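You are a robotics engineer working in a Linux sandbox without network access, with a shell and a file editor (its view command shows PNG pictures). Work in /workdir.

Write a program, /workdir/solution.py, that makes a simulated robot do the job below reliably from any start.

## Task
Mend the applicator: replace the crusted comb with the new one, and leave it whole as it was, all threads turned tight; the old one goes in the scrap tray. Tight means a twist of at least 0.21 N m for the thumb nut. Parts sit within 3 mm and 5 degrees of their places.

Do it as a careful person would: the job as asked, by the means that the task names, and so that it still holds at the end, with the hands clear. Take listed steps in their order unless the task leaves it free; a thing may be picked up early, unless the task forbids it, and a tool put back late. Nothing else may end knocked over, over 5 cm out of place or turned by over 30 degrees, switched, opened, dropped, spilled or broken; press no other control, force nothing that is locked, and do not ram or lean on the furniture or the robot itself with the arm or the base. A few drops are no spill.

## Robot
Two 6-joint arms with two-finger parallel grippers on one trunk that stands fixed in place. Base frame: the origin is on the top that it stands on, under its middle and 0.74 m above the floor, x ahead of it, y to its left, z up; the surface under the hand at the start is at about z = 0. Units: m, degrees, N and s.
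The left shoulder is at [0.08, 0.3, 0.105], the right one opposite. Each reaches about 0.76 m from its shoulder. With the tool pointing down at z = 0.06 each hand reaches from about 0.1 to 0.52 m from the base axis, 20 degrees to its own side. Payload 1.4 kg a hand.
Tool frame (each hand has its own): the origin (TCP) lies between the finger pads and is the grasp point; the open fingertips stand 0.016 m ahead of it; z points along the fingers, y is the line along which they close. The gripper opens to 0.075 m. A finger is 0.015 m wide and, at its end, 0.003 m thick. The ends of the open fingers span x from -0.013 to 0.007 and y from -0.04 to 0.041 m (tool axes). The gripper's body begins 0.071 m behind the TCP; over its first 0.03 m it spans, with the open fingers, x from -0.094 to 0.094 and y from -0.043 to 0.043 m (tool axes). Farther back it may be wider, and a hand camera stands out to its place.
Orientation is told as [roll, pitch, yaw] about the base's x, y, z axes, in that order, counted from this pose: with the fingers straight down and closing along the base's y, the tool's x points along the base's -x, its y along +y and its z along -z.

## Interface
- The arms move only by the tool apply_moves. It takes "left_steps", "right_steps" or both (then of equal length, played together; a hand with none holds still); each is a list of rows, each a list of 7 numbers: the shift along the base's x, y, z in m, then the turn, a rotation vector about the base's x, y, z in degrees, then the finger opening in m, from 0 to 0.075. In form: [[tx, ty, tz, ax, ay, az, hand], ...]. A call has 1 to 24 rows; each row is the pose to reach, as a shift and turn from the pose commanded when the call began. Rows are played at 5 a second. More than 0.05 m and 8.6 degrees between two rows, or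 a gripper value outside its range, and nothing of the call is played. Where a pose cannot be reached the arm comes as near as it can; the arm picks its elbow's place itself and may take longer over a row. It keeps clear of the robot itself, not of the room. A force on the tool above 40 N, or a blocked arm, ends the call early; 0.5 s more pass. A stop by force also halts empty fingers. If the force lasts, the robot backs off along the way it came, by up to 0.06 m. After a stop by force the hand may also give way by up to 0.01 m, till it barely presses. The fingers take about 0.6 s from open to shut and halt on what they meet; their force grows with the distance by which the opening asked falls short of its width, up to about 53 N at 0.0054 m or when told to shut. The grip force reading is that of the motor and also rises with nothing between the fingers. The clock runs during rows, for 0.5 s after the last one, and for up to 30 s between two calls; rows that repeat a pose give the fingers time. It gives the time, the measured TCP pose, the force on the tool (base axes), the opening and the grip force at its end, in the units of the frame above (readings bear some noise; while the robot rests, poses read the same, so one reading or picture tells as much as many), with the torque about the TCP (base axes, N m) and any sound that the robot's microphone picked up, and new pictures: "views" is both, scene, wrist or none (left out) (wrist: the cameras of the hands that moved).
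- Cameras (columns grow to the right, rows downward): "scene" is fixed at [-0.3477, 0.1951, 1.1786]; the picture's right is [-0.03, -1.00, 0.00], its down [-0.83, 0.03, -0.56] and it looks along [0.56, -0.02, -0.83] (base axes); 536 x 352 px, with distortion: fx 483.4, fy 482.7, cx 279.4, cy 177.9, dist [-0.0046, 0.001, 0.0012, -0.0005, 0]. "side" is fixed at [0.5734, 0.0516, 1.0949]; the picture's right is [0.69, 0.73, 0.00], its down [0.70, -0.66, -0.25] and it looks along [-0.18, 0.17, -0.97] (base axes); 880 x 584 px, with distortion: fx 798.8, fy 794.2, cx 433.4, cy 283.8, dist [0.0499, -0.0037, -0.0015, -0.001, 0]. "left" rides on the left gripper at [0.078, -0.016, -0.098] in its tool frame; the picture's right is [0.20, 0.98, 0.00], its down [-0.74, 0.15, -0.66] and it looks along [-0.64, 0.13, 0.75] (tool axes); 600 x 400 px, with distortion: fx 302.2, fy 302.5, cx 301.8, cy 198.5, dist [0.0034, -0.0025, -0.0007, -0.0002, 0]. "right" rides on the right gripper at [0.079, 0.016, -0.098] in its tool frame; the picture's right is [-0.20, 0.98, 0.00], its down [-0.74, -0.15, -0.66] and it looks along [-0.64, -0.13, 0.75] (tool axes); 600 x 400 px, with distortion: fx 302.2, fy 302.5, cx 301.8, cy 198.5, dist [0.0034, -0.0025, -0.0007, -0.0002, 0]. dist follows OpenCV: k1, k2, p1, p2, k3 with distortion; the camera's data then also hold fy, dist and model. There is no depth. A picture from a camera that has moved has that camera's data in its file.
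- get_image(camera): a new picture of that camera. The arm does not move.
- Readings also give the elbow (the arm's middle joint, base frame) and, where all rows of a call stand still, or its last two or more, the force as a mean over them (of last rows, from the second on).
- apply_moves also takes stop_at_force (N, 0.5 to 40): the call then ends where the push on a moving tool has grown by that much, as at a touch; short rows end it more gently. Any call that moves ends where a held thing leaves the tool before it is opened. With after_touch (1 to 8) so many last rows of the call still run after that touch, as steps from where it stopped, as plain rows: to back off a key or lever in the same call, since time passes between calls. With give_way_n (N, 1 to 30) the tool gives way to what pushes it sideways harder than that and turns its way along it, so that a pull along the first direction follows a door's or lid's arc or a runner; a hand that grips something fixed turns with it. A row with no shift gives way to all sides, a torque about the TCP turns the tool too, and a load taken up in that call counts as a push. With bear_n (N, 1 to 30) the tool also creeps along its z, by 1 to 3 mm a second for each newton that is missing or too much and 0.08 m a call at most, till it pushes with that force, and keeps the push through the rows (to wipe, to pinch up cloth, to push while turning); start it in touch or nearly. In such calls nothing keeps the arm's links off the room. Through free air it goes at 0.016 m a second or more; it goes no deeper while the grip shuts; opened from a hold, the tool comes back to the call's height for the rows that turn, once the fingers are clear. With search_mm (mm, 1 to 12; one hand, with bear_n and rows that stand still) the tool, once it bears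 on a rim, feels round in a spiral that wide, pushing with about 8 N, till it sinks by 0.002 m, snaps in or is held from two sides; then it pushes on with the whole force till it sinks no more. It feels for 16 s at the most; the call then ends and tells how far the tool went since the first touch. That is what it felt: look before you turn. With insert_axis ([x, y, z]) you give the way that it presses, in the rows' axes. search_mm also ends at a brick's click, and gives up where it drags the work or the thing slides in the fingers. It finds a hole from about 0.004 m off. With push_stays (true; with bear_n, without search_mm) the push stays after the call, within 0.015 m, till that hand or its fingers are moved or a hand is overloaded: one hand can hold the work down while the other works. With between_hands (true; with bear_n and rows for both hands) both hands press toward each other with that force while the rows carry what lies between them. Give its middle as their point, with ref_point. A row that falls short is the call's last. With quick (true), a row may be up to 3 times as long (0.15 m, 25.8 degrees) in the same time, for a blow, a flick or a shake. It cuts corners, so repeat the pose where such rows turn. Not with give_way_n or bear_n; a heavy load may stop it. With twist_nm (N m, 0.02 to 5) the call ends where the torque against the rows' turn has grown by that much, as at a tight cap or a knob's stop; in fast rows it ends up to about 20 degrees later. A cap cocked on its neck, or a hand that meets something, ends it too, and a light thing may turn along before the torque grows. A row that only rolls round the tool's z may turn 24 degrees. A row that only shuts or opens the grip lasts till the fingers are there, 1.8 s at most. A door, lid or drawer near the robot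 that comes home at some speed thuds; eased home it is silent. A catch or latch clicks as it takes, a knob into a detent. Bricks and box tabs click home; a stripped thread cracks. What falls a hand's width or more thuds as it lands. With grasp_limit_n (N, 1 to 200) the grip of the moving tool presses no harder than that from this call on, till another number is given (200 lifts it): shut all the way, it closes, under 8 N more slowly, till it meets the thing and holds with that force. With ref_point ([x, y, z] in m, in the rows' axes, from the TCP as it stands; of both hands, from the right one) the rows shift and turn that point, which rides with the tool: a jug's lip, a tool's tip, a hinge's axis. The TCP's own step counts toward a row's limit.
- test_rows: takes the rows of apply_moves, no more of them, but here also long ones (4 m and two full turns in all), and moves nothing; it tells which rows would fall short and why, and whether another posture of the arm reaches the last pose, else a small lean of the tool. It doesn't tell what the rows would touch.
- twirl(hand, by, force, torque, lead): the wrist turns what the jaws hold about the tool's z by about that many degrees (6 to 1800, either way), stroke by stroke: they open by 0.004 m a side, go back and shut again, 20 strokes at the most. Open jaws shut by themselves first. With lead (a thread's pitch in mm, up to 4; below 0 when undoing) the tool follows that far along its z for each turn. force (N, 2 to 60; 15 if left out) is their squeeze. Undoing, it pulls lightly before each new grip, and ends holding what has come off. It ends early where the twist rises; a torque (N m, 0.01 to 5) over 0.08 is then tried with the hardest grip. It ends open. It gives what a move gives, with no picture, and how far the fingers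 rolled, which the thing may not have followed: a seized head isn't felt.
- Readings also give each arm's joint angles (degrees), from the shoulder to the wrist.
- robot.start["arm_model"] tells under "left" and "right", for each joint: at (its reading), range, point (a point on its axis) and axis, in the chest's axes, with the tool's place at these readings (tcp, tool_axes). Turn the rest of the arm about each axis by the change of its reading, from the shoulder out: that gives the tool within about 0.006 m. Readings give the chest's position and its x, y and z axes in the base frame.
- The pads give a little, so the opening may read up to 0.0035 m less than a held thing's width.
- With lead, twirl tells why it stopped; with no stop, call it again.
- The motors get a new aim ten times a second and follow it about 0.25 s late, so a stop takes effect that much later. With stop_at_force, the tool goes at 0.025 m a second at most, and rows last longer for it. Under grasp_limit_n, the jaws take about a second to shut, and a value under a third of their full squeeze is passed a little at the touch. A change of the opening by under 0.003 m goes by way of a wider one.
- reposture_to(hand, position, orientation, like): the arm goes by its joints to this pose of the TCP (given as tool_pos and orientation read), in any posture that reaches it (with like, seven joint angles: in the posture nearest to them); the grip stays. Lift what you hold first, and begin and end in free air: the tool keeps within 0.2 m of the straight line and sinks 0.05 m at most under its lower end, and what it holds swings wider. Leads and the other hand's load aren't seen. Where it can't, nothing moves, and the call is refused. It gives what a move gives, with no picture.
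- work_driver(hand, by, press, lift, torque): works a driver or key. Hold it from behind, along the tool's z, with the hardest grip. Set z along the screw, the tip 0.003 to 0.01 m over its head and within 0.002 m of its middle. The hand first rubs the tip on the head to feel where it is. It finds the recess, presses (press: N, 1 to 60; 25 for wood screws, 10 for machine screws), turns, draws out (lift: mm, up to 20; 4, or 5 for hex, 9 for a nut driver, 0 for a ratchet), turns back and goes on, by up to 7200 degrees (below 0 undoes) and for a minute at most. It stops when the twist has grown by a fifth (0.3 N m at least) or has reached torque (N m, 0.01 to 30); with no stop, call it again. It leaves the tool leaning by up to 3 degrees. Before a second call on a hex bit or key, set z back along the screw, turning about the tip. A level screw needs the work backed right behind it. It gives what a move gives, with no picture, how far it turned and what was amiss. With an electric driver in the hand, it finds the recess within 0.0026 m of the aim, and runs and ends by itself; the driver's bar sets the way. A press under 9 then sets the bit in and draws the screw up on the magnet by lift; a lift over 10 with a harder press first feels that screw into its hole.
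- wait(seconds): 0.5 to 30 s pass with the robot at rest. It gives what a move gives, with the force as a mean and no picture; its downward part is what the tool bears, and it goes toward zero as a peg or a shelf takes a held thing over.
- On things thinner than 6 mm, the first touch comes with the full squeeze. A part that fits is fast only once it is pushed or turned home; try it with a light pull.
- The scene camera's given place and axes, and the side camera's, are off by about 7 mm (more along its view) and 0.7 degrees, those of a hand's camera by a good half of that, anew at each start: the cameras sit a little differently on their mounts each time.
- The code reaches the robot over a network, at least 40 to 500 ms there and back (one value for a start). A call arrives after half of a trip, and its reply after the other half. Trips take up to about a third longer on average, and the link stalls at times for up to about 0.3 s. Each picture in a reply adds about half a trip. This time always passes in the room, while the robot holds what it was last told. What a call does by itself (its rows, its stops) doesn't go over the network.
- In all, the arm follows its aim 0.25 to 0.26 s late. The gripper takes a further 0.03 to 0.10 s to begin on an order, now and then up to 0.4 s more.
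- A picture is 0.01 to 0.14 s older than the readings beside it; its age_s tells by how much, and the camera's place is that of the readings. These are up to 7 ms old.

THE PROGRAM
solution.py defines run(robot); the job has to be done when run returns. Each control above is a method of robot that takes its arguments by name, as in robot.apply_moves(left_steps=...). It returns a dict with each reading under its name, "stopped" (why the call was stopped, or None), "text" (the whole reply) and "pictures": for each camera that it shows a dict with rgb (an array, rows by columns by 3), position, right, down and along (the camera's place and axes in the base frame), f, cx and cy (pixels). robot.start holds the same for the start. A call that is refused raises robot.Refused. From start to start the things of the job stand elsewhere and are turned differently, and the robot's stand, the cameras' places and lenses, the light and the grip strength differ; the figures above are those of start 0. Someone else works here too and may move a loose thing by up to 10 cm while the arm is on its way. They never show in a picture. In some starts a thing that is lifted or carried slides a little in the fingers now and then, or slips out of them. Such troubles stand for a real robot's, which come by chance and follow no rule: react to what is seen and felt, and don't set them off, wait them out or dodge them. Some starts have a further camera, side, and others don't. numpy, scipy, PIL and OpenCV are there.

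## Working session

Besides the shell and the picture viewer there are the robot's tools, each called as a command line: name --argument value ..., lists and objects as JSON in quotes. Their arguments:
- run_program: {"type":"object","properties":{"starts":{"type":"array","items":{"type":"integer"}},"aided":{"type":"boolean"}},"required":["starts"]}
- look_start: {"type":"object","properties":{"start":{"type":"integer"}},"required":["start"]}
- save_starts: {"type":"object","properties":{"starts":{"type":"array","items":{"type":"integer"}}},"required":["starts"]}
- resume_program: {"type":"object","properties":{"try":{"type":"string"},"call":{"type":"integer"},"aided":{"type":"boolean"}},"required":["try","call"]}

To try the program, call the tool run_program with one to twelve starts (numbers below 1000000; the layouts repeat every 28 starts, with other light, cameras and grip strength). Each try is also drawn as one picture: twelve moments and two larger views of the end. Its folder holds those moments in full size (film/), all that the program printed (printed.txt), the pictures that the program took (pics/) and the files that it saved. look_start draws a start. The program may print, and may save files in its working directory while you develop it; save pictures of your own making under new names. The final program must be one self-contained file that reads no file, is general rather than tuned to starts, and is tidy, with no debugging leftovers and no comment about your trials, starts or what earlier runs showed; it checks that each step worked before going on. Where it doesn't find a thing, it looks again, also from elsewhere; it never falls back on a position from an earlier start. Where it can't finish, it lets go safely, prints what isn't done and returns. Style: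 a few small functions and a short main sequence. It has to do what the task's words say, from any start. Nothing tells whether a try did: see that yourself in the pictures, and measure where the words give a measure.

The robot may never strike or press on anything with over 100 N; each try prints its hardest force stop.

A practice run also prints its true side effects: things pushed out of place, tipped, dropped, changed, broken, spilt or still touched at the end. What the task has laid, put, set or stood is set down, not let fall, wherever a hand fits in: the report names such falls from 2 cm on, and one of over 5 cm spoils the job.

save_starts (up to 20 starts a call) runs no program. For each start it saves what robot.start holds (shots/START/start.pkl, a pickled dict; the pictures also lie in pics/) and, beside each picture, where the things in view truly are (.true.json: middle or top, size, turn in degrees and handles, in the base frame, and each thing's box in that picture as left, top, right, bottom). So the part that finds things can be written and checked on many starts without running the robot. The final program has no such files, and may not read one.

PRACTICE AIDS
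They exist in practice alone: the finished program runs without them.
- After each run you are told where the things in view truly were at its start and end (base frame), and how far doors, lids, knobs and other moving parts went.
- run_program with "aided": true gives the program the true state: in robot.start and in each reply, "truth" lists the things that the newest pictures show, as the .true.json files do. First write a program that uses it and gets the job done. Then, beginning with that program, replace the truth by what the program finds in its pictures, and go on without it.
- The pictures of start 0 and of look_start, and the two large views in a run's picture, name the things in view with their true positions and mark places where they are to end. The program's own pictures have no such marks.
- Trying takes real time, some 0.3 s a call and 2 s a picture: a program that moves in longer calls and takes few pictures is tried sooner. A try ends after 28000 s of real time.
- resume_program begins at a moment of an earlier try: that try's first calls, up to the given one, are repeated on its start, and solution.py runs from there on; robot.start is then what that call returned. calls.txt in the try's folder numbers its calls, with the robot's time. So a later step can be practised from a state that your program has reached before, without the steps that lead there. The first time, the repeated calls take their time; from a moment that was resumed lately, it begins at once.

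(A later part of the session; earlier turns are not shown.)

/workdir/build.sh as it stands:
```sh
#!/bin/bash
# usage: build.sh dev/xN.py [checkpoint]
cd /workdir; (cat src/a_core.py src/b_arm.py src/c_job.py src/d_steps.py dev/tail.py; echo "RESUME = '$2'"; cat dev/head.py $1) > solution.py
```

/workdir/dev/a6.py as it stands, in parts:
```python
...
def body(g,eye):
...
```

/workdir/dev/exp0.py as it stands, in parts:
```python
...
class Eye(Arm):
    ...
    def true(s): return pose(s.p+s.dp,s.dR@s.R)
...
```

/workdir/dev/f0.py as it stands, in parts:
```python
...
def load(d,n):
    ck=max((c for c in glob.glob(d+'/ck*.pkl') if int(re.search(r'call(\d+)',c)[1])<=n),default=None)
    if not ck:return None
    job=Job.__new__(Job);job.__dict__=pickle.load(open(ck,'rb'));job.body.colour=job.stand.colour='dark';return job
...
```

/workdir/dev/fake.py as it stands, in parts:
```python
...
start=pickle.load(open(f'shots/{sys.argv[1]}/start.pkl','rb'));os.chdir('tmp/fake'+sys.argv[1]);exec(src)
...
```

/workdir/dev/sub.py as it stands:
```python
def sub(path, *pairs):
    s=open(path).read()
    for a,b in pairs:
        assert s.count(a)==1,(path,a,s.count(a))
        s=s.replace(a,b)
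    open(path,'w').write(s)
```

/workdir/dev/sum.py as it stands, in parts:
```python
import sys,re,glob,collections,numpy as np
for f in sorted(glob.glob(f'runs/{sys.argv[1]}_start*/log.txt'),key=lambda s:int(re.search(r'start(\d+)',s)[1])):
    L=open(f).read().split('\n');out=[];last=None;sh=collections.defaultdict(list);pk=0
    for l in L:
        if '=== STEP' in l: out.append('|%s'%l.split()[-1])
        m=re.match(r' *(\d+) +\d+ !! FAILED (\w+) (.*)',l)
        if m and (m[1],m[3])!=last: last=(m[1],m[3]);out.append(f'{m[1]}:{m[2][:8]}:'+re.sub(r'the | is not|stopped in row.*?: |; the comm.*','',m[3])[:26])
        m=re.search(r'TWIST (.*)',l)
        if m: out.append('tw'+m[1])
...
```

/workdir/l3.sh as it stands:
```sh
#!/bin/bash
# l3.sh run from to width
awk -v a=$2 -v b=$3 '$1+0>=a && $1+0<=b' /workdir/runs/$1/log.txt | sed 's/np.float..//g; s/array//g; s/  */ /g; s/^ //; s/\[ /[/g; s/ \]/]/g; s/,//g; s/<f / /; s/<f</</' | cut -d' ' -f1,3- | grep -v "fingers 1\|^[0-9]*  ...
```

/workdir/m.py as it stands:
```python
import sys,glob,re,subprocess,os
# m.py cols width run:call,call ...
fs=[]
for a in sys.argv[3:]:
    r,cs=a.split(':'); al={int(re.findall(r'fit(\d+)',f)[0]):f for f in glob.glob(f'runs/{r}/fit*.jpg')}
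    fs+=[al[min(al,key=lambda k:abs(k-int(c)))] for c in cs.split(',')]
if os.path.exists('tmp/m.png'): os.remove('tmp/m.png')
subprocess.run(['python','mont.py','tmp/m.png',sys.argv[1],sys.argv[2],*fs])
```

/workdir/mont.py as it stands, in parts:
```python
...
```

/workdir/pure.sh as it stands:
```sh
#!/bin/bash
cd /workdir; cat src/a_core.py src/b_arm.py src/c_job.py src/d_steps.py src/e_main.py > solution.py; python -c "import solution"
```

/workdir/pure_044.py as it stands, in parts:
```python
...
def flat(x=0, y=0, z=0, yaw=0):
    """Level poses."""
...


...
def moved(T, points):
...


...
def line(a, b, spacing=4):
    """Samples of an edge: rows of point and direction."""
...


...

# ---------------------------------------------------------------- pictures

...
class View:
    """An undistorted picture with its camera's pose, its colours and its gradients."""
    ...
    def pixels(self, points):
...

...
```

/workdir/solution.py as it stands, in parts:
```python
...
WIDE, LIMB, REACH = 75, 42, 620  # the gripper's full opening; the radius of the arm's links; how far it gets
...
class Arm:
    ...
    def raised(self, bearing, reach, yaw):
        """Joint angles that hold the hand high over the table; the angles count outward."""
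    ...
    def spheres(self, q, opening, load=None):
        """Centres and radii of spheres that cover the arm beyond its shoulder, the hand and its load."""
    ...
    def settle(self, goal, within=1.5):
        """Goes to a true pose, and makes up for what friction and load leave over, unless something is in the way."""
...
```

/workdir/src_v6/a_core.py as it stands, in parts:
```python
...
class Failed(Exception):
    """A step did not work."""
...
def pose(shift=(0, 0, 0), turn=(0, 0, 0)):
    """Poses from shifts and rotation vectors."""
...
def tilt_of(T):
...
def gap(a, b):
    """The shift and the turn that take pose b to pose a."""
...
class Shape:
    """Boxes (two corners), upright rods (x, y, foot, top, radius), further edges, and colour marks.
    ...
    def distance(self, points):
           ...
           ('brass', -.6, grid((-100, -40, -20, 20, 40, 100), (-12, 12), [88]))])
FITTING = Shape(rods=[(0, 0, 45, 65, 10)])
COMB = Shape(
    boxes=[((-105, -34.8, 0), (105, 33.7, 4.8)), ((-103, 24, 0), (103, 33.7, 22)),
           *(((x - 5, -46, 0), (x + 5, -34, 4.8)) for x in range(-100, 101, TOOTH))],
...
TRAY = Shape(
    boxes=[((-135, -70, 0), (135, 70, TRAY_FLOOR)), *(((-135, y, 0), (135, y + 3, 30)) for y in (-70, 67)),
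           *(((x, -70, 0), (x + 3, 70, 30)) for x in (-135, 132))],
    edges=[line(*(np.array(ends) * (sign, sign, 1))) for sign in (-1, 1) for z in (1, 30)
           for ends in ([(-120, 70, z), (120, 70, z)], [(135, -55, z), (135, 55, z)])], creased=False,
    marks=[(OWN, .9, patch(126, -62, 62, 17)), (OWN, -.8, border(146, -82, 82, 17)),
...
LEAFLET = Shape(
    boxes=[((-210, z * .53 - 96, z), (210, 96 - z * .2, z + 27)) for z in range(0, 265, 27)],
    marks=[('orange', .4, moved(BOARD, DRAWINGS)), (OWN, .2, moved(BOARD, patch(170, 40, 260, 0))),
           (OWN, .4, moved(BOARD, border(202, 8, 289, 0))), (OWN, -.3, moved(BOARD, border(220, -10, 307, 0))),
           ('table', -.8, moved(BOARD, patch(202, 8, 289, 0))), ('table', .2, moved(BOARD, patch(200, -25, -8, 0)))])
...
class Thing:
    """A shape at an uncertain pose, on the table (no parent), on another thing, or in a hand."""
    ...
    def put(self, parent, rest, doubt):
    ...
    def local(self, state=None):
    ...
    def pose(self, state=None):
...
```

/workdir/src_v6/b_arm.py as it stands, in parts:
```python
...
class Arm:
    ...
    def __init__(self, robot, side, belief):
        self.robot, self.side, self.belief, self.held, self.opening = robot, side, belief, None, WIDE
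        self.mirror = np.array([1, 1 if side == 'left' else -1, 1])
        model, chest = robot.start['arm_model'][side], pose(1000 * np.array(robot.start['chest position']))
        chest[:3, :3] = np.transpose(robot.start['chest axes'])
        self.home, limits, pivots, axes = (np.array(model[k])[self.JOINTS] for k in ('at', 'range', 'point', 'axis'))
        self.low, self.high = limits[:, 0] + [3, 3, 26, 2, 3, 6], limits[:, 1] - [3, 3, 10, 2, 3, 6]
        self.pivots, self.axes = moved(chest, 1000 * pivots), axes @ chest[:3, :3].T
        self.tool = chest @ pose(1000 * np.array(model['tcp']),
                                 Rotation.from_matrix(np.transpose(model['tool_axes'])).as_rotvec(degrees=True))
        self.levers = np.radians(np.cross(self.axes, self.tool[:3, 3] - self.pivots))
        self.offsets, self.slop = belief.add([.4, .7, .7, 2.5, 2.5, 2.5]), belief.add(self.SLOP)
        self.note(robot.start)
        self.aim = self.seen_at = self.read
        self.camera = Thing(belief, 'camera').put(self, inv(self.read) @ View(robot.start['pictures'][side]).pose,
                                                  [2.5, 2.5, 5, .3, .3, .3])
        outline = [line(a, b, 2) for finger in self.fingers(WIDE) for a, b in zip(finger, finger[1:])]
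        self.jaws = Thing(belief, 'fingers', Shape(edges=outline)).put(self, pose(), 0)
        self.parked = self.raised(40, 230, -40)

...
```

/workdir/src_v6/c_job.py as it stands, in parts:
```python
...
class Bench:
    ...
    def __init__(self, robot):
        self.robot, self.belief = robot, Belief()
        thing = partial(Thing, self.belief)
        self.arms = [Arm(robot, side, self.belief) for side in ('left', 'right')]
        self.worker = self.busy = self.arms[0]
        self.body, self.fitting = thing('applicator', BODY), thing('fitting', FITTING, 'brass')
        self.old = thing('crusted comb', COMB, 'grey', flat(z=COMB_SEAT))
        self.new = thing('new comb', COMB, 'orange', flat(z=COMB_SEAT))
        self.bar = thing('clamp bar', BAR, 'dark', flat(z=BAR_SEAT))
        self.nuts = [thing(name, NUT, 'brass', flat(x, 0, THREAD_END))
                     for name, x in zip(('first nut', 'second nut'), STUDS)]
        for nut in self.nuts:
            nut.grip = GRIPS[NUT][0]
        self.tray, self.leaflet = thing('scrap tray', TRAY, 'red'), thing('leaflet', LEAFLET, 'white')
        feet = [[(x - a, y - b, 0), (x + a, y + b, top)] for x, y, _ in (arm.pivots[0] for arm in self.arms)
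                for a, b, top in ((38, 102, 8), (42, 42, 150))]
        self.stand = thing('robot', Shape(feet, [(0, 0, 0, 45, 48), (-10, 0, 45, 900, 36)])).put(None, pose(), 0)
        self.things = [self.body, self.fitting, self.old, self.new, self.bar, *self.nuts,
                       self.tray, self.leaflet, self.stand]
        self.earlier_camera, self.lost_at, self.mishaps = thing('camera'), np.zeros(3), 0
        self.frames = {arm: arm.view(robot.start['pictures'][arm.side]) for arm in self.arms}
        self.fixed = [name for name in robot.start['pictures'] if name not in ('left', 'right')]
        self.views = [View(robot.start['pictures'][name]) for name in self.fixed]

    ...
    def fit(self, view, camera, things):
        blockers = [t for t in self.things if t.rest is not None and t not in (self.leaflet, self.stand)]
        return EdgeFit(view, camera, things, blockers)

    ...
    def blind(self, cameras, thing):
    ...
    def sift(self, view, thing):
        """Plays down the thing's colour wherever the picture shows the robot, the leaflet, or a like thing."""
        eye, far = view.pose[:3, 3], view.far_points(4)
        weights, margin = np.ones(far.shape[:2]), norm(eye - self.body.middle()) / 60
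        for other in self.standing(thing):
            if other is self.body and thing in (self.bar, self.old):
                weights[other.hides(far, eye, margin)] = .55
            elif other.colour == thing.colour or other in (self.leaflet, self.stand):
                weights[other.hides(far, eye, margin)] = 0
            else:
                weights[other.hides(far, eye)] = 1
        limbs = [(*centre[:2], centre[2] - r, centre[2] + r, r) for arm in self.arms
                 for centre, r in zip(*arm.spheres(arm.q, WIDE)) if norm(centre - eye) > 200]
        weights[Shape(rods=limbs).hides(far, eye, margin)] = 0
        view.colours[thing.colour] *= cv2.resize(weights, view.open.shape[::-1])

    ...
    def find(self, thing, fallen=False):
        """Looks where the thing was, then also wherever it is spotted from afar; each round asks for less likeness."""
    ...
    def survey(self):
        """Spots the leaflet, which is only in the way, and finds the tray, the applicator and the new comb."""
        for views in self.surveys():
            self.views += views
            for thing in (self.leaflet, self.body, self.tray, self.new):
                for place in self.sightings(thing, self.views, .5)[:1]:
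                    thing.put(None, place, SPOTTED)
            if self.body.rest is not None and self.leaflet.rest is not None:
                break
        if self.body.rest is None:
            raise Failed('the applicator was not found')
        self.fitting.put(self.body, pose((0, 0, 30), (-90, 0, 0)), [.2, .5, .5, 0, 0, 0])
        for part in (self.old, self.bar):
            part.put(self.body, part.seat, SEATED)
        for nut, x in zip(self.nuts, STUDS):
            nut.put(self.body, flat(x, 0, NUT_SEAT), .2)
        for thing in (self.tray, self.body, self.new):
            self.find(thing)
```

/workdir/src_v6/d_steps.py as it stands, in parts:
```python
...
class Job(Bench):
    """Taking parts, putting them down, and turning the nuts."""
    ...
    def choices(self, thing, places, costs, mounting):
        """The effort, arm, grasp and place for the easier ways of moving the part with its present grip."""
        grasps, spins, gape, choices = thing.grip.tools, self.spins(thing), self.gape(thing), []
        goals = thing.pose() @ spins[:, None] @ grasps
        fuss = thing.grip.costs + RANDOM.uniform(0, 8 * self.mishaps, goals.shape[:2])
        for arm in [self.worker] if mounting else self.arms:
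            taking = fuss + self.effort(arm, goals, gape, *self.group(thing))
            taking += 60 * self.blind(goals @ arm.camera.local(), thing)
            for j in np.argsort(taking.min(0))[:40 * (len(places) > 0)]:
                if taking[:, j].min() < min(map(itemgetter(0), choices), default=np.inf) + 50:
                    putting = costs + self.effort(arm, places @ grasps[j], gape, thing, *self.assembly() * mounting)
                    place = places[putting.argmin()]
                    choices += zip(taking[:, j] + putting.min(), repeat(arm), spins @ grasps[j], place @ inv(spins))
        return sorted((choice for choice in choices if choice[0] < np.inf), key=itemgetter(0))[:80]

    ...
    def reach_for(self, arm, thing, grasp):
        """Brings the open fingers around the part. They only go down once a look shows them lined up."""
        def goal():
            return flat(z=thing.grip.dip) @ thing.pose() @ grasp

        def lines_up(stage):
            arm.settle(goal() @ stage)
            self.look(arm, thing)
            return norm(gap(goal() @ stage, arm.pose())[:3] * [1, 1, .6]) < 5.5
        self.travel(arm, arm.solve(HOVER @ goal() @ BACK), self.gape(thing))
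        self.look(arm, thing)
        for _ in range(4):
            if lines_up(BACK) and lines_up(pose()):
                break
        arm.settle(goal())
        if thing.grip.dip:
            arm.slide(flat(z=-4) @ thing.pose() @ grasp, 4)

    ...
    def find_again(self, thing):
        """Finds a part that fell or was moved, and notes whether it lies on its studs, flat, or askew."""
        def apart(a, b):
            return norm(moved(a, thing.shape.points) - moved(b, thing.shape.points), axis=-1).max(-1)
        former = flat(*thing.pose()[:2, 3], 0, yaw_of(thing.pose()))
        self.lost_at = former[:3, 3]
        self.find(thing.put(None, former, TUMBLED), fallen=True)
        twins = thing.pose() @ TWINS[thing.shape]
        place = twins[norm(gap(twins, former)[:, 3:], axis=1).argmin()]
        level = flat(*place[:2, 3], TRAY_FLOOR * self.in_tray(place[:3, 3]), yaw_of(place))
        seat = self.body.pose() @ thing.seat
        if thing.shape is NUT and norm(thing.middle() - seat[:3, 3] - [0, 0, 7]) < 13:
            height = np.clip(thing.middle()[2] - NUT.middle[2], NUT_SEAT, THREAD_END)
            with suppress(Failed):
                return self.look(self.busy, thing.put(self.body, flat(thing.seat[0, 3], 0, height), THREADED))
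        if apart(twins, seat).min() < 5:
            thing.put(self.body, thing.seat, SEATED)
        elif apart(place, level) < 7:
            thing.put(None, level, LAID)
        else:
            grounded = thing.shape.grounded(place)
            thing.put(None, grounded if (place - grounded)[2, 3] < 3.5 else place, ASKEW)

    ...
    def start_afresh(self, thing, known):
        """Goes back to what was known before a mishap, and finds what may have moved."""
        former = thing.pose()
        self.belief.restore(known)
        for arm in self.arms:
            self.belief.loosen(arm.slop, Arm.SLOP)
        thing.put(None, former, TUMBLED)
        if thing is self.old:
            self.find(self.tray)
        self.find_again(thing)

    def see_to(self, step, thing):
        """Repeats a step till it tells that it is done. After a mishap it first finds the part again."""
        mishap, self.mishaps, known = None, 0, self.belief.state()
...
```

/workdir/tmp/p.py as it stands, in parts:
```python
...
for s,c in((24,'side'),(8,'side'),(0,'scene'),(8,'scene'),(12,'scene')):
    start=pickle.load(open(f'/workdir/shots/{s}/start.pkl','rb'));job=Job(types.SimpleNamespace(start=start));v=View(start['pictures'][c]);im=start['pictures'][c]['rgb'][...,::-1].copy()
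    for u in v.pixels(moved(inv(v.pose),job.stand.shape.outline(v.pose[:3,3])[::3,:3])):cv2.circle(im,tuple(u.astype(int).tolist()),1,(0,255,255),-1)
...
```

```bash
cd /workdir; python dev/sum.py 047 1300 | grep -v shares; grep -c INJECTED runs/047*/log.txt | tr '\n' ' '
```

```text
047_start185 |1 60:set_down:dropped |2 205:set_down:dropped |3 |4 |5 286:lower_on:dropped pp p |6 pp p |7 379:set_down:dropped pp p tw0.09 546:screw_do:arm fell short tw0.52 |8 pp p tw0.43 
047_start186 29:set_down:held thing left tool |1 |2 |3 |4 188:set_down:dropped |5 250:lower_on:dropped pp p |6 322:lower_on:dropped pp p |7 403:lower_on:dropped pp p tw0.49 |8 pp p tw0.5 
047_start187 |1 |2 |3 |4 |5 pp p |6 pp pp pp p |7 pp p tw0.54 |8 pp p tw0.52 
047_start188 |1 |2 |3 |4 |5 pp p |6 pp p |7 pp p tw0.52 |8 pp p tw0.54 
047_start189 |1 |2 133:set_down:dropped |3 |4 186:set_down:dropped |5 pp p |6 pp p |7 323:lower_on:dropped pp p tw0.11 tw0.52 |8 pp p tw0.44 
047_start190 |1 |2 114:set_down:dropped |3 143:set_down:dropped |4 172:set_down:dropped |5 pp p |6 pp p |7 294:lower_on:dropped pp p tw0.44 |8 484:lower_on:dropped pp p tw0.49 
047_start191 |1 |2 113:set_down:dropped 180:take:fingers missed second nut |3 266:set_down:dropped |4 |5 pp p |6 341:reach_fo:clamp bar where it was pp p |7 pp p tw0.48 |8 519:lower_on:dropped 543:reach_fo:first nut where it was 565:reach_fo:first nut where it was 620:take:fingers missed first nut 645:reach_fo:first nut where it was 680:take:held thing left tool 735:take:force on tool passed its l |job.see_to(*step) 
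047_start192 |1 |2 |3 157:set_down:dropped 199:take_off:no hand can get at clamp b 220:recognis:arm fell short 253:reach_fo:clamp bar where it was 321:set_down:held thing left tool |4 348:set_down:dropped 431:reach_fo:crusted comb where it was 532:reach_fo:crusted comb where it was 665:take:crusted comb in hand 689:reach_fo:arm fell short 693:recognis:arm fell short |5 pp p |6 777:reach_fo:clamp bar where it was 907:put_on:no hand can get at clamp b 937:recognis:arm was blocked (forearm o 993:put_on:no hand can get at clamp b 1017:recognis:force on tool passed its l 1073:put_on:no hand can get at clamp b 1139:recognis:arm was blocked (forearm o |job.see_to(*step) 
runs/047_start185/log.txt:4 runs/047_start186/log.txt:4 runs/047_start187/log.txt:0 runs/047_start188/log.txt:0 runs/047_start189/log.txt:3 runs/047_start190/log.txt:5 runs/047_start191/log.txt:3 runs/047_start192/log.txt:2 
```

```bash
cd /workdir && ./l3.sh 047_start191 519 737 190 | grep "FIND_AGAIN\|FAILED\|PLAN\|grip<take\|slide<reach_for\|INJ"; echo; ./l3.sh 047_start192 150 1161 230 | grep "FIND_AGAIN\|FAILED\|INJ\|release<set" | grep -v "FAILED find\|FAILED carry"
```

```text
519 !! FAILED lower_on_studs dropped
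532 FIND_AGAIN ('first nut' ([374.8 233.1 8.9]) 'tilt' (0.0) 0.2 [([0.377 0.233 0.009] 0) ([0.318 0.078 0.081] 0)])
543 !! FAILED reach_for the first nut is not where it was
556 FIND_AGAIN ('first nut' ([373.9 233.3 8.9]) 'tilt' (0.0) 0.2 [([0.377 0.233 0.009] 0) ([0.318 0.078 0.081] 0)])
565 !! FAILED reach_for the first nut is not where it was
579 FIND_AGAIN ('first nut' ([373.9 233.4 8.9]) 'tilt' (0.0) 0.2 [([0.377 0.233 0.009] 0) ([0.318 0.078 0.081] 0)])
620 l grip<take 1 at [397. 234.3 68.5] err [33.1 6.4 59.8 -1.4 -10.5 1.6] F [-3.7 8.2 30.9] Mz 0.01 w 0.2 40.8 j [58.9 90.8 99.6] 
620 !! FAILED take the fingers missed the first nut
634 FIND_AGAIN ('first nut' ([373.3 234.  8.9]) 'tilt' (0.0) 0.2 [([0.377 0.233 0.009] 0) ([0.318 0.078 0.081] 0)])
645 !! FAILED reach_for the first nut is not where it was
658 FIND_AGAIN ('first nut' ([373.8 232.7 8.9]) 'tilt' (0.0) 0.2 [([0.377 0.233 0.009] 0) ([0.318 0.078 0.081] 0)])
679 l grip<take 1 at [377.3 234.1 19.4] err [-0.6 10. -5.4 1.8 0.6 1.3] F [-0.1 3.5 0.0] Mz 0.12 w 28.5 54.8 j [53.1 90.9 99.4] 
680 !! FAILED take stopped in row 7 (left hand): the held thing left the tool; the commanded pose is now the measured one
694 FIND_AGAIN ('first nut' ([378.4 235.2 8.9]) 'tilt' (0.0) 0.2 [([0.381 0.234 0.009] 0) ([0.318 0.078 0.081] 0)])
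735 l grip<take 1 at [385.5 236.4 35.9] err [12.1 -3.8 27.6 -2.7 -4.2 0.5] F [-3.4 0.5 -0.1] Mz -0.07 w 0.0 0.0 j [57.5 91.2 108.7] stopped in row 1 (left hand): the force on the tool passed
735 !! FAILED take stopped in row 1 (left hand): the force on the tool passed its limit at 40 N (the readings are from after the stop); the commanded pose is now the measured one

156 INJECTED DROP clamp bar 10 27
157 !! FAILED set_down dropped
199 FIND_AGAIN ('clamp bar' ([277.8 161.3 40.4]) 'tilt' (70.0) 2 [([0.154 0.219 0.017] 93)])
220 !! FAILED recognise the arm fell short
248 FIND_AGAIN ('clamp bar' ([313.7 102.1 76.3]) 'tilt' (64.0) 2 [([0.154 0.219 0.017] 93)])
253 !! FAILED reach_for the clamp bar is not where it was
283 FIND_AGAIN ('clamp bar' ([153.6 211.1 15.2]) 'tilt' (88.0) 2 [([0.154 0.219 0.017] 93)])
321 !! FAILED set_down stopped in row 9 (left hand): the held thing left the tool; the commanded pose is now the measured one
333 FIND_AGAIN ('clamp bar' ([226.3 208.4 5.9]) 'tilt' (0.0) 0.2 [([0.228 0.217 0.011] 0)])
347 INJECTED DROP crusted comb 6 20
348 !! FAILED set_down dropped
423 FIND_AGAIN ('crusted comb' ([459.9 173.2 20.4]) 'tilt' (169.0) 2 [([0.259 0.313 0.011] 0) ([0.463 0.177 0.028] 27)])
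431 !! FAILED reach_for the crusted comb is not where it was
523 FIND_AGAIN ('crusted comb' ([462. 173. 23.]) 'tilt' (168.0) 2 [([0.259 0.313 0.011] 0) ([0.463 0.177 0.028] 27)])
532 !! FAILED reach_for the crusted comb is not where it was
613 FIND_AGAIN ('crusted comb' ([461.8 169.5 28.2]) 'tilt' (27.0) 2 [([0.259 0.313 0.011] 0) ([0.463 0.177 0.028] 27)])
638 l grip<release<set_down 1 at [477.6 563. 33.8] err [0.6 -0.6 0.8 0.1 -0.3 0.4] F [-1.8 -1.8 -1.1] Mz 0.04 w 17.5 0.1 j [64.2 107.3 62.7] 
639 l release<set_down 5 at [479.7 558.9 87.6] err [1.1 3.2 5.4 0.9 -1.2 0.3] F [-4.1 -0.5 -1.4] Mz -0.05 w 17.5 0.1 j [75.1 107.6 63.7] 
649 FIND_AGAIN ('crusted comb' ([472.8 602.6 11.]) 'tilt' (0.0) 0.2 [([0.259 0.313 0.011] 0) ([0.474 0.608 0.011] 0)])
665 !! FAILED take the crusted comb is not in the hand
681 FIND_AGAIN ('crusted comb' ([475.2 606.5 14.2]) 'tilt' (2.0) 2 [([0.259 0.313 0.011] 0) ([0.472 0.607 0.011] 0)])
689 !! FAILED reach_for the arm fell short
693 !! FAILED recognise the arm fell short
709 FIND_AGAIN ('crusted comb' ([473.9 604.3 21.6]) 'tilt' (1.0) 2 [([0.259 0.313 0.011] 0) ([0.472 0.607 0.011] 0)])
734 l grip<release<set_down 1 at [462.8 349.1 33.8] err [-0.2 0.1 6.4 -0.4 0. -0.2] F [0.3 0.2 3.6] Mz -0.03 w 24.3 0.1 j [48.3 96.8 34.] 
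735 l release<set_down 5 at [460.9 345.7 79.5] err [1.4 -0.5 -4.1 -0.1 0.7 -0.1] F [-1.4 -0.6 -1.4] Mz 0.0 w 24.4 0.1 j [58.8 96.8 34.3] 
777 !! FAILED reach_for the clamp bar is not where it was
907 FIND_AGAIN ('clamp bar' ([257.5 122.8 26.2]) 'tilt' (0.0) 2 [([0.118 0.297 0.013] 90)])
937 !! FAILED recognise stopped in row 14 (right hand): the arm was blocked (forearm on something outside); the commanded pose is now the measured one
993 FIND_AGAIN ('clamp bar' ([260.3 114.2 18.2]) 'tilt' (38.0) 2 [([0.118 0.297 0.013] 90)])
1017 !! FAILED recognise stopped in row 4 (right hand): the force on the tool passed its limit at 40 N (the readings are from after the stop); the commanded pose is now the measured one
1073 FIND_AGAIN ('clamp bar' ([265.  133.3 25.4]) 'tilt' (64.0) 2 [([0.118 0.297 0.013] 90)])
1139 !! FAILED recognise stopped in row 11 (right hand): the arm was blocked (forearm on something outside); the commanded pose is now the measured one
```

```bash
cd /workdir && python m.py 3 430 047_start191:532,543,565,600,618,733 047_start192:333,777,790 ; ./l3.sh 047_start191 533 543 170;  awk '$1>=586 && $1<=606' runs/047_start191/log.txt | sed 's/  */ /g; s/\[ /[/g; s/ \]/]/g; s/ off .*//; s/ Mz.* w / w /' | grep -v "fingers" | cut -c1-150 | head -30
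```

```text
537 l travel<reach_for 30 at [376. 235.1 68.6] err [1.2 1.9 -1.9 -0.2 0.1 0.2] F [4.4 0.9 1.6] Mz -0.06 w 42.8 0.1 j [63.8 89.8 105.6] 
538 fit first nut 1 n 73 merit 50 share 0.71 change [-0.3 -0.2 -0.5 0. -0. 0.] local [374.9 233.4 0. 0. -0. 104.8] off [-0.1 0.3 0.6 -1.3 -0.2 4.5] 0.2s
541 fit first nut 1 n 47 merit 28 share 0.59 change [0.4 0.4 -0.1 -0. -0. 0.] local [374.6 232.9 0. 0. -0. 104.8] off [-0.1 0.3 0.6 -1.3 -0.2 4.5] 0.1s
543 fit first nut 1 n 33 merit 9 share 0.45 change [-0.5 -0.5 0.2 0. 0. -0.] local [374.9 233.5 0. 0. -0. 104.8] off [-0.1 0.3 0.6 -1.3 -0.2 4.5] 0.2s
543 !! FAILED reach_for the first nut is not where it was
586 1021 l slide<settle<lines_up 2 at [379.6 232.8 72.5] err [5.6 -0.6 29.8 -1. -2.8 -0.2] F [-1.6, 3.6, 18.7] w 42.2 0.0 j [61.2 89. 97.8] 
587 1022 l slide<settle<lines_up 1 at [379.3 232.6 72.4] err [5.3 -0.8 29.8 -1.1 -2.5 0.1] F [-6.9, 3.6, 15.7] w 42.6 0.1 j [61.6 89. 98.2] 
588 1022 l slide<settle<lines_up 1 at [379.5 232.8 72.5] err [5.5 -0.6 30. -0.8 -1.7 0.2] F [-4.8, 5.0, 18.1] w 42.6 0.1 j [62.6 89.2 98.4] 
589 1023 l slide<settle<lines_up 1 at [379.5 232.5 72.5] err [5.5 -0.9 30. -0.6 -1.2 0.3] F [-6.2, 5.0, 20.2] w 42.6 0.1 j [63.2 89.3 98.6] 
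590 1024 l slide<settle<lines_up 1 at [379.4 232.6 72.5] err [5.4 -0.8 30. -0.6 -1.2 0.3] F [-3.5, 4.5, 20.8] w 42.6 0.0 j [63.2 89.3 98.6] 
591 1025 l slide<settle<lines_up 1 at [379.1 232.4 69.2] err [5.1 -1. 26.8 -0.4 -0.5 0.3] F [-6.8, 3.9, 20.2] w 42.6 0.2 j [63.4 89.5 98.7] 
592 1025 fit first nut 1 n 68 merit 48 share 0.69 change [2.2 -0.1 0.6 -0. 0. -0.] local [374. 231.3 -0. 0. -0. 113.1]
592 1025 SHARE_OF ('brass', 19, np.float64(0.8))
592 1025 SHARE ('first nut', np.float64(0.7))
593 1026 l slide<settle<lines_up 2 at [379.7 232. 72.9] err [5.2 0.7 30.2 -1.1 -3. 0.2] F [-3.8, 2.7, 16.2] w 42.6 0.1 j [60.9 89. 98.4] 
594 1027 l slide<settle<lines_up 1 at [379.6 231.9 72.9] err [5.1 0.6 30.3 -0.7 -2.3 0.1] F [-8.1, 3.6, 16.8] w 42.6 0.1 j [61.9 89.3 98.5] 
595 1028 l slide<settle<lines_up 1 at [379.7 232.1 72.9] err [5.2 0.8 30.4 -0.4 -1.7 0.1] F [-5.3, 5.1, 19.7] w 42.6 0.1 j [62.6 89.6 98.6] 
596 1029 l slide<settle<lines_up 1 at [379.7 231.8 72.9] err [5.2 0.5 30.4 -0.2 -1.3 0.2] F [-5.5, 6.2, 20.6] w 42.3 0.0 j [63.1 89.7 98.9] 
597 1030 l slide<settle<lines_up 1 at [379.6 231.8 71.8] err [5.1 0.5 29.3 -0.2 -1. 0.4] F [-3.7, 5.7, 22.9] w 42.5 0.1 j [63.2 89.7 99.] 
598 1030 l slide<settle<lines_up 1 at [379.4 231.7 71.7] err [4.9 0.4 29.3 0.1 -0.9 0.2] F [-4.0, 3.6, 23.6] w 42.5 0.1 j [63.4 90. 99.] 
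599 1030 fit first nut 1 n 68 merit 55 share 0.75 change [-0.3 -0.1 0.2 -0. 0. -0.] local [374.1 231.6 -0. 0. 0. 113.1]
599 1030 SHARE_OF ('brass', 19, np.float64(0.85))
599 1030 SHARE ('first nut', np.float64(0.74))
600 1032 l slide<settle<lines_up 2 at [379.7 232.4 73.1] err [5.2 0.8 30.4 -1. -3.1 0.3] F [-5.5, 2.6, 17.7] w 42.5 0.0 j [60.8 89.1 98.5] 
601 1032 l slide<settle<lines_up 1 at [379.7 232.3 73.4] err [5.2 0.7 30.8 -0.8 -2. 0.2] F [-6.2, 4.0, 17.2] w 42.5 0.1 j [62.2 89.1 98.5] 
602 1033 l slide<settle<lines_up 1 at [379.8 232.2 73.4] err [5.3 0.6 30.9 -0.8 -1.7 0.2] F [-2.5, 5.0, 19.9] w 42.5 0.1 j [62.7 89.2 98.5] 
603 1034 l slide<settle<lines_up 1 at [379.5 231.9 72.6] err [5. 0.3 30.1 -0.1 -1.3 0.3] F [-5.6, 6.3, 19.6] w 42.5 0.1 j [63.1 89.8 99.] 
604 1035 l slide<settle<lines_up 1 at [379.2 231.8 71.7] err [4.7 0.2 29.2 -0.1 -1.1 0.2] F [-5.2, 5.0, 21.1] w 42.5 0.1 j [63.1 89.8 98.9] 
605 1036 l slide<settle<lines_up 1 at [379.1 231.5 70.3] err [4.6 -0.1 27.9 0.2 -0.7 0.2] F [-4.9, 5.8, 23.6] w 42.5 0.0 j [63.4 90. 99.1] 
606 1036 fit first nut 1 n 63 merit 51 share 0.74 change [0.8 0.4 0.3 -0. 0. -0.] local [373.8 230.8 -0. -0. 0. 113.1]
606 1036 SHARE_OF ('brass', 19, np.float64(0.82))
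606 1036 SHARE ('first nut', np.float64(0.75))
```

View /workdir/tmp/m.png

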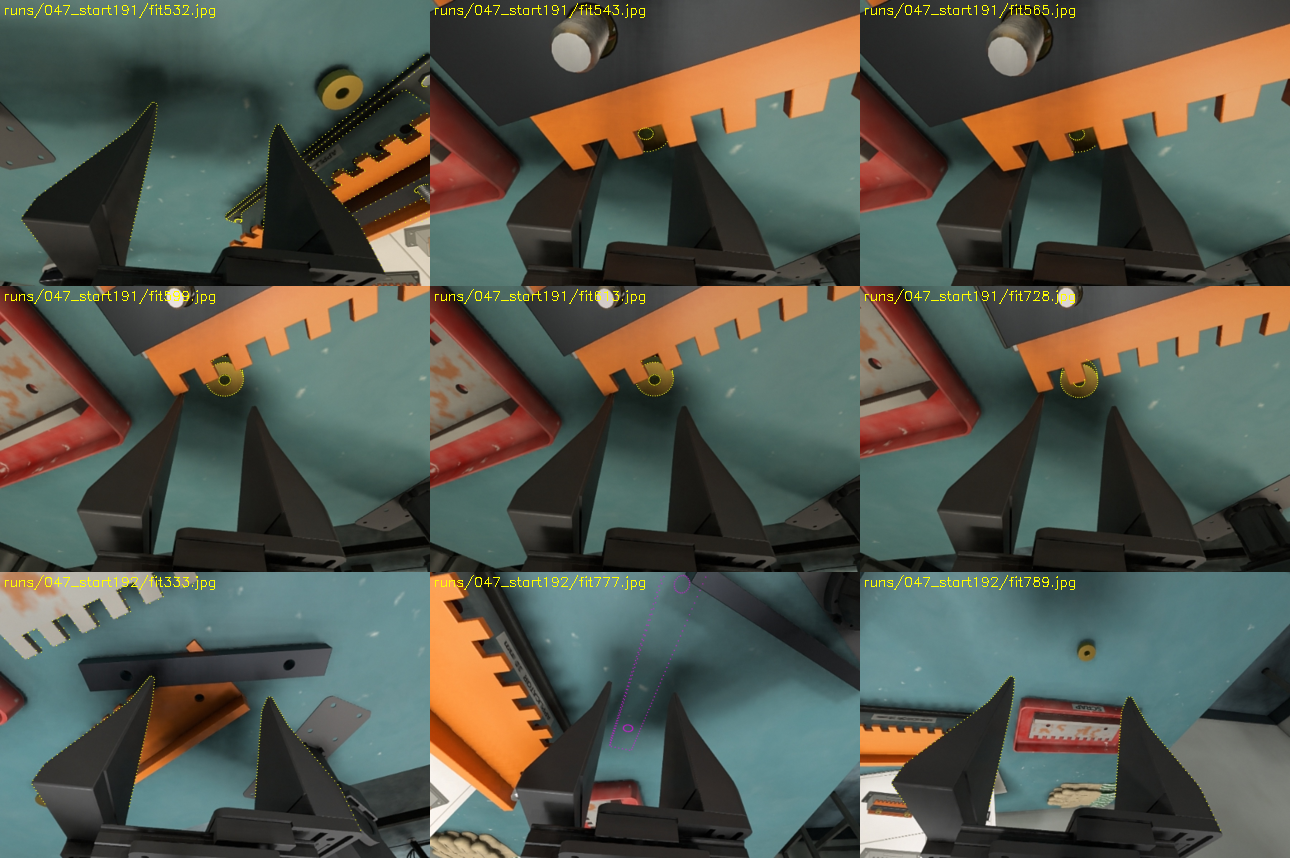

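```bash
cd /workdir && for r in "933 938" "1013 1018" "1135 1140"; do set -- $r; awk -v a=$1 -v b=$2 '$1>=a && $1<=b' runs/047_start192/log.txt | grep " [lr] [a-z_]*<" | sed 's/  */ /g; s/\[ /[/g; s/ \]/]/g; s/ Mz.* w / w /' | cut -c1-190; echo; done; ls runs/047_start192/*.pkl | tail -3; python m.py 3 430 047_start192:941,1021,1143; cat dev/c3.py
```

```text
933 1655 r travel<recognise<f 34 at [123.8 171.6 244.7] err [1.3 1.6 0.2 1.7 -1.5 -0.1] F [-1.6, 2.1, 0.8] w 75.0 0.1 j [81.1 5.5 114.5] 
937 1665 r travel<recognise<f 36 at [423.1 -146.8 480.6] err [-141.8 63.7 280.1 -5.7 -48.1 6.1] F [-4.5, 1.0, -2.1] w 75.0 0.0 j [81.9 5.7 111.9] stopped in row 14 (right hand): the arm was 

1013 1797 l travel<recognise<f 18 at [398.5 250.4 119.2] err [1.9 0.5 -0.6 0.1 0.4 0.6] F [2.2, -0.7, 0.7] w 74.8 0.1 j [73. 88.8 -109.4] {'hardest press of base, trunk or arm so far': '43 N
1016 1802 l travel<travel<recognise 12 at [239.1 435.7 227.6] err [3.7 0.2 1.4 -0.3 -0.6 -0.4] F [2.6, -0.2, 0.6] w 74.8 0.1 j [85.9 91.9 -68.5] {'hardest press of base, trunk or arm so far'
1017 1803 r travel<recognise<f 31 at [293.3 -451.8 208.3] err [-295.3 -179.4 63.2 51.9 107.5 -128.3] F [0.3, -0.5, 1.4] w 75.0 0.1 j [80. 88.3 -54.9] stopped in row 4 (right hand): the force

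1135 2037 l travel<recognise<f 22 at [267.5 161.9 106.8] err [2.2 0.8 0.3 0.7 0.3 -0.7] F [-0.4, -1.7, 2.0] w 74.8 0.1 j [67.6 76.9 111.3] {'hardest press of base, trunk or arm so far': '43 
1138 2044 l travel<travel<recognise 21 at [237.9 433.3 222.4] err [2.4 -1.7 -2.6 -0.6 -0.2 -0.2] F [-1.1, -2.0, -3.9] w 74.8 0.1 j [85.6 91.9 -68.1] {'hardest press of base, trunk or arm so 
1139 2047 r travel<recognise<f 32 at [292.6 -391. 241.2] err [-292.7 -123.4 106.6 -81.1 -96.8 78.4] F [1.8, -0.2, 1.7] w 75.0 0.1 j [88.6 69.2 -10.6] stopped in row 11 (right hand): the arm 

runs/047_start192/ck04_call333.pkl
runs/047_start192/ck05_call740.pkl
runs/047_start192/ck06_call772.pkl
import sys,glob,os
os.makedirs('tmp/x',exist_ok=True);src=open('solution.py').read();ck=os.path.abspath(glob.glob(sys.argv[1])[0]);os.chdir('tmp/x');exec(src)
job=Job.__new__(Job);job.__dict__=pickle.load(open(ck,'rb'))
exec(sys.stdin.read())
```

```bash
cd /workdir && cat > tmp/wall.py <<'E'
import pickle,json,glob
exec(open('pure_044.py').read())
ims=[]
for s in (24,27,3,0,5,8,11,14):
    st=pickle.load(open(f'shots/{s}/start.pkl','rb'))
    tr=json.load(open(glob.glob(f'shots/{s}/pics/*side*.true.json')[0])); tr=tr if isinstance(tr,list) else tr['things']
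    b=[t for t in tr if t['name']=='clamp bar'][0]; B=flat(*np.array(b['centre'][:2])*1000,0,b['yaw'])
    for cam in ('scene',):
        v=View(st['pictures'][cam]); rgb=np.array(st['pictures'][cam]['rgb'])
        Y,X=np.mgrid[700:-600:-5.,-800:800:5.]; P=moved(B,np.stack([X,Y,0*X],-1))
        px=v.pixels(moved(inv(v.pose),P)); im=cv2.remap(rgb,np.float32(px),None,cv2.INTER_LINEAR)[...,::-1].copy()
        for y in (400,450,500,0,-300): cv2.line(im,(0,(700-y)//5),(25,(700-y)//5),(0,255,255)); cv2.line(im,(295,(700-y)//5),(320,(700-y)//5),(0,255,255))
        cv2.putText(im,str(s),(5,250),0,.6,(0,255,255),2); ims.append(im)
cv2.imwrite('tmp/m.png',np.vstack([np.hstack(ims[i:i+4]) for i in range(0,8,4)]))
E
python tmp/wall.py
```

```text
(no output)
```

View /workdir/tmp/m.png

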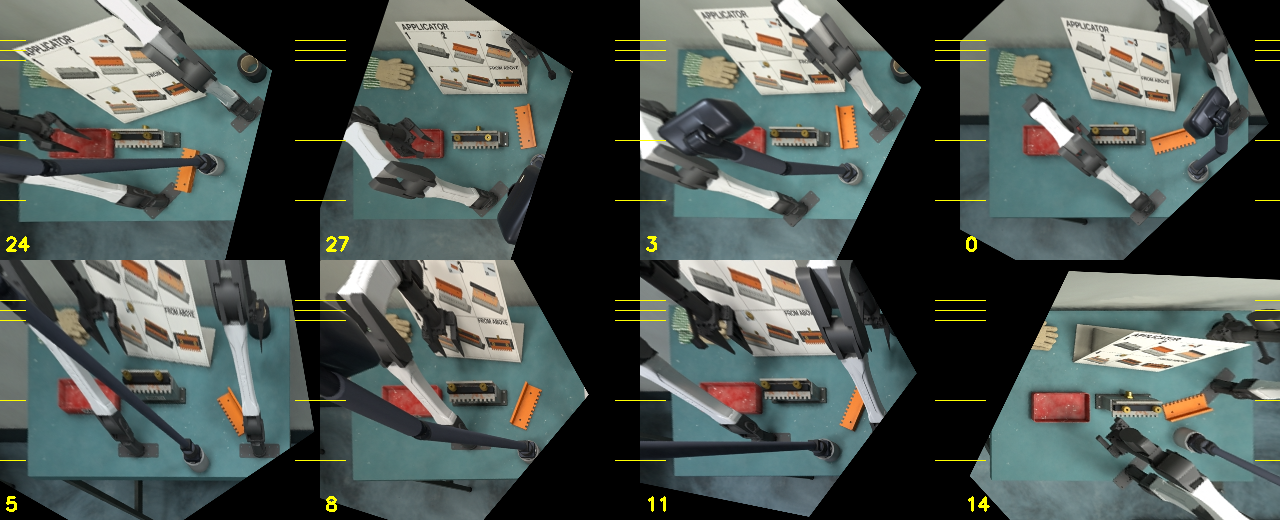

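```bash
cd /workdir && python - <<'E'
exec(open('dev/sub.py').read())
sub('src/a_core.py',
("""FITTING = Shape(rods=[(0, 0, 45, 65, 10)])
""","""FITTING = Shape(rods=[(0, 0, 45, 65, 10)])
WALL = Shape(boxes=[((-1000, 450, 0), (1000, 1000, 700))])  # behind the bench that the body is bolted to
"""))
sub('src/c_job.py',
("""        self.stand = thing('robot', Shape(feet, [(0, 0, 0, 45, 48), (-10, 0, 45, 900, 36)])).put(None, pose(), 0)
        self.things = [self.body, self.fitting, self.old, self.new, self.bar, *self.nuts,
                       self.tray, self.leaflet, self.stand]
""","""        stand = thing('robot', Shape(feet, [(0, 0, 0, 45, 48), (-10, 0, 45, 900, 36)])).put(None, pose(), 0)
        self.scenery = [self.leaflet, self.wall, stand]
        self.things = [self.body, self.fitting, self.old, self.new, self.bar, *self.nuts, self.tray, *self.scenery]
"""),
("""        self.tray, self.leaflet = thing('scrap tray', TRAY, 'red'), thing('leaflet', LEAFLET, 'white')
""","""        self.tray = thing('scrap tray', TRAY, 'red')
        self.leaflet, self.wall = thing('leaflet', LEAFLET, 'white'), thing('wall', WALL)
"""),
("t not in (self.leaflet, self.stand)]","t not in self.scenery]"),
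("other in (self.leaflet, self.stand):","other in self.scenery:"),
("the robot, the leaflet, or a like thing.","the robot, the scenery, or a like thing."),
("""        for thing in (self.tray, self.body, self.new):
            self.find(thing)
""","""        self.find(self.tray)
        self.find(self.body)
        self.wall.put(None, self.body.pose(), 0)
        self.find(self.new)
"""))
sub('src/d_steps.py',
("""            taking += 60 * self.blind(goals @ arm.camera.local(), thing)
""","""            taking[self.blind(goals @ arm.camera.local(), thing)] += np.inf if mounting else 60
"""),
("""                break
        arm.settle(goal())
""","""                break
        if norm(gap(goal(), arm.pose())[:3]) > 35:
            raise Failed(f'something is in the way to the {thing.name}')
        arm.settle(goal())
"""),
("""        elif apart(place, level) < 7:
""","""        elif apart(place, level) < 7 and self.distance(moved(flat(z=2) @ level, thing.shape.points), thing).min() > -1.5:
"""))
E
grep -n "stand" src/*.py dev/tail.py dev/head.py dev/fake.py | grep -v standing | cut -c1-150; ./pure.sh; cat > tmp/park.py <<'E'
import pickle,json,glob,types
exec(open('solution.py').read())
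cands=[(40,230,-40),(40,190,-40),(40,170,-40),(30,190,-40),(25,200,-40),(20,190,-40)]
res=[]
for s in range(28):
    st=pickle.load(open(f'shots/{s}/start.pkl','rb'))
    if not s: job=Job(types.SimpleNamespace(start=st))
    tr=[]
    for f in glob.glob(f'shots/{s}/pics/*.true.json'):
        t=json.load(open(f)); tr+=t if isinstance(t,list) else t['things']
    g=lambda n:[flat(*np.array(t['centre'][:2])*1000,0,t['yaw']) for t in tr if t['name']==n][0]
    B=g('clamp bar'); L=g('applicator leaflet'); arm=job.arms[1]; row=[]
    for q in [arm.q]+[arm.raised(*c) for c in cands]:
        c,r=arm.spheres(q,WIDE); row.append([(WALL.distance(moved(inv(B),c))-r).min(),(LEAFLET.distance(moved(inv(L),c))-r).min()])
    res.append(row)
print(np.min(res,0).round())
for c in cands: q=arm.raised(*c); print(c,q.round(),arm.pose(q=q)[:3,3].round(),tilt_of(arm.pose(q=q)).round())
print(arm.low,arm.high)
E
python tmp/park.py
```

```text
src/b_arm.py:14:    """One arm. It truly stands where its joints, each off by an unknown angle, put it, give or take some slop."""
src/c_job.py:62:        stand = thing('robot', Shape(feet, [(0, 0, 0, 45, 48), (-10, 0, 45, 900, 36)])).put(None, pose(), 0)
src/c_job.py:63:        self.scenery = [self.leaflet, self.wall, stand]
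src/c_job.py:255:        for stand in ((40, 230, -40), (-25, 220, -25), (-55, 250, -55), (15, 220, 15), (0, 300, -90)):
src/c_job.py:257:                self.travel(self.worker, self.worker.raised(*stand))
dev/fake.py:1:# kinematic stand-in for the robot: shows start pictures only
[[-34. -38.]
 [ 29. 116.]
 [ 72. 131.]
 [ 95. 141.]
 [ 77. 109.]
 [ 71.  93.]
 [ 87.  90.]]
(40, 230, -40) [-28. -15.  95.  86.  93. -68.] [ 236. -448.  229.] 165.0
(40, 190, -40) [-25. -26. 102.  86.  93. -66.] [ 206. -422.  229.] 161.0
(40, 170, -40) [-23. -32. 105.  86.  93. -64.] [ 191. -410.  229.] 159.0
(30, 190, -40) [-16. -24. 100.  86.  93. -57.] [ 225. -395.  229.] 162.0
(25, 200, -40) [-13. -21.  98.  86.  93. -53.] [ 241. -385.  229.] 163.0
(20, 190, -40) [ -8. -23.  99.  86.  93. -48.] [ 239. -365.  229.] 162.0
[-145.  -85.   28.  -86.    5. -112.] [170. 115. 165.  86. 175. 112.]
```

```bash
cd /workdir && sed -i 's/self.parked = self.raised(40, 230, -40)/self.parked = self.raised(40, 200, -40)/' src/b_arm.py && ./build.sh dev/x2.py && (bash dev/fakes.sh $(seq 0 13) > tmp/f1.txt & bash dev/fakes.sh $(seq 14 27) > tmp/f2.txt; wait); cat tmp/f1.txt tmp/f2.txt | sed 's/[0-9]* MB //' | cut -c1-200; awk 'length>120 {print FILENAME":"FNR": "$0}' src/*.py
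```

```text
18 s start 0: set_downs 4 right 0 
17 s start 1: set_downs 4 right 0 
21 s start 2: set_downs 5 right 0 
21 s start 3: set_downs 5 right 0 
20 s start 4: set_downs 4 right 0 
21 s start 5: set_downs 5 right 12 
20 s start 6: set_downs 4 right 0 
23 s start 7: set_downs 5 right 0 
19 s start 8: set_downs 4 right 0 
19 s start 9: set_downs 4 right 0 
18 s start 10: set_downs 4 right 0 
24 s start 11: set_downs 5 right 0 
24 s start 12: set_downs 5 right 0 
23 s start 13: set_downs 5 right 0 
21 s start 14: set_downs 5 right 0 
15 s start 15: set_downs 4 right 0 
16 s start 16: set_downs 4 right 0 
17 s start 17: set_downs 4 right 0 
18 s start 18: set_downs 4 right 0 
21 s start 19: set_downs 5 right 0 
17 s start 20: set_downs 4 right 0 
20 s start 21: set_downs 5 right 12 
17 s start 22: set_downs 4 right 0 
19 s start 23: set_downs 4 right 0 
22 s start 24: set_downs 5 right 0 
23 s start 25: set_downs 5 right 0 
22 s start 26: set_downs 5 right 12 
20 s start 27: set_downs 4 right 0 
src/d_steps.py:309:         elif apart(place, level) < 7 and self.distance(moved(flat(z=2) @ level, thing.shape.points), thing).min() > -1.5:
```

```bash
cd /workdir && python - <<'E'
exec(open('dev/sub.py').read())
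sub('src/d_steps.py',
("""        if apart(twins, seat).min() < 5:
""","""        propped = self.distance(moved(flat(z=2) @ level, thing.shape.points), thing, *self.scenery).min() < -1.5
        if apart(twins, seat).min() < 5:
"""),
(" and self.distance(moved(flat(z=2) @ level, thing.shape.points), thing).min() > -1.5:"," and not propped:"))
E
cat dev/head.py dev/x11.py; ls runs/047_start191/*.pkl | tail -1; sed -n '518,522p' runs/047_start191/calls.txt
```

```text
import sys, types
_m = types.ModuleType('sol'); sys.modules['sol'] = _m
for _c in (Arm, Belief, Thing, View, Shape, Spy): _c.__module__ = 'sol'; setattr(_m, _c.__name__, _c)
def named(n): return globals()[n]
named.__module__ = 'sol'; _m.named = named
_names = {id(globals()[n]): n for n in 'BODY FITTING COMB BAR NUT TRAY LEAFLET'.split()}
Shape.__reduce_ex__ = lambda s, p: (named, (_names[id(s)],)) if id(s) in _names else object.__reduce_ex__(s, p)
def begin(robot):
    spy = Spy(robot)
    if RESUME:
        job = Job.__new__(Job); job.__dict__ = pickle.load(open(RESUME, 'rb')); job.robot = spy; job.lost_at = np.zeros(3)
        for a in job.arms: a.robot = spy
        CALLS[0] = int(RESUME[-7:-4]); return job, int(RESUME[-14:-12])
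    job = Job(spy)
    for u in robot.start.get('truth', ()):
        if u['name'] == 'clamp bar': job.A = flat(*(1000 * np.array(u['centre'][:2])), 0, u['yaw'])
    return job, 0
def _fix(t, st):
    t.__dict__ = st
    for d in (SPOTTED, LAID, SEATED, THREADED, TUMBLED, ASKEW):
        if isinstance(t.doubt, list) and t.doubt == d: t.doubt = d
Thing.__setstate__ = _fix
def run(robot):
    import traceback
    try: main(*begin(robot))
    except Exception as e: log(traceback.format_exc()); print('FAIL', repr(e)[:150])
Grip.__module__ = 'sol'; _m.Grip = Grip
def _fix2(t, st):
    _fix(t, st)
    if 'grip' not in st: t.grip = GRIPS[t.shape][0] if t.shape in GRIPS else None
Thing.__setstate__ = _fix2
def steps(job):
    return [(job.take_off, t) for t in (*job.nuts, job.bar)] + [(job.scrap, job.old)] + [(job.put_on, t) for t in (job.new, job.bar, *job.nuts[::-1])]
def run(robot):
    import traceback
    try:
        job, first = begin(robot)
        for a in job.arms: a.note(robot.start); a.aim = a.read; a.opening = min(a.width, 75)
        step, thing = steps(job)[first - 1]; CALLS[0] = 0
        job.start_afresh(thing, job.belief.state())
        for k, step in enumerate(steps(job), 1):
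            if k == first: log('=== STEP', k); job.see_to(*step)
        job.travel(job.busy, job.busy.parked)
    except Exception as e: log(traceback.format_exc()); print('FAIL', repr(e)[:150])
@wrap(Job, 'free_hand')
def _(old, s):
    if s.mishaps > 4 or CALLS[0] > 400: raise RuntimeError('enough')
    return old(s)
runs/047_start191/ck08_call504.pkl
518 820.3 s get_image
519 825.1 s apply_moves
520 826.1 s apply_moves
521 827.3 s apply_moves
522 827.5 s test_rows
```

```bash
cd /workdir && python - <<'E'
exec(open('dev/sub.py').read())
sub('dev/head.py',("TRAY LEAFLET'","TRAY LEAFLET WALL'"),
("""        for a in job.arms: a.robot = spy
""","""        for a in job.arms: a.robot = spy
        if not hasattr(job, 'wall'):
            job.wall = Thing(job.belief, 'wall', WALL).put(None, job.body.pose(), 0); job.things.append(job.wall); job.scenery = [job.leaflet, job.wall, job.stand]
"""))
E
./build.sh dev/x11.py $(ls $PWD/runs/047_start191/ck08*)
```

```text
(no output)
```

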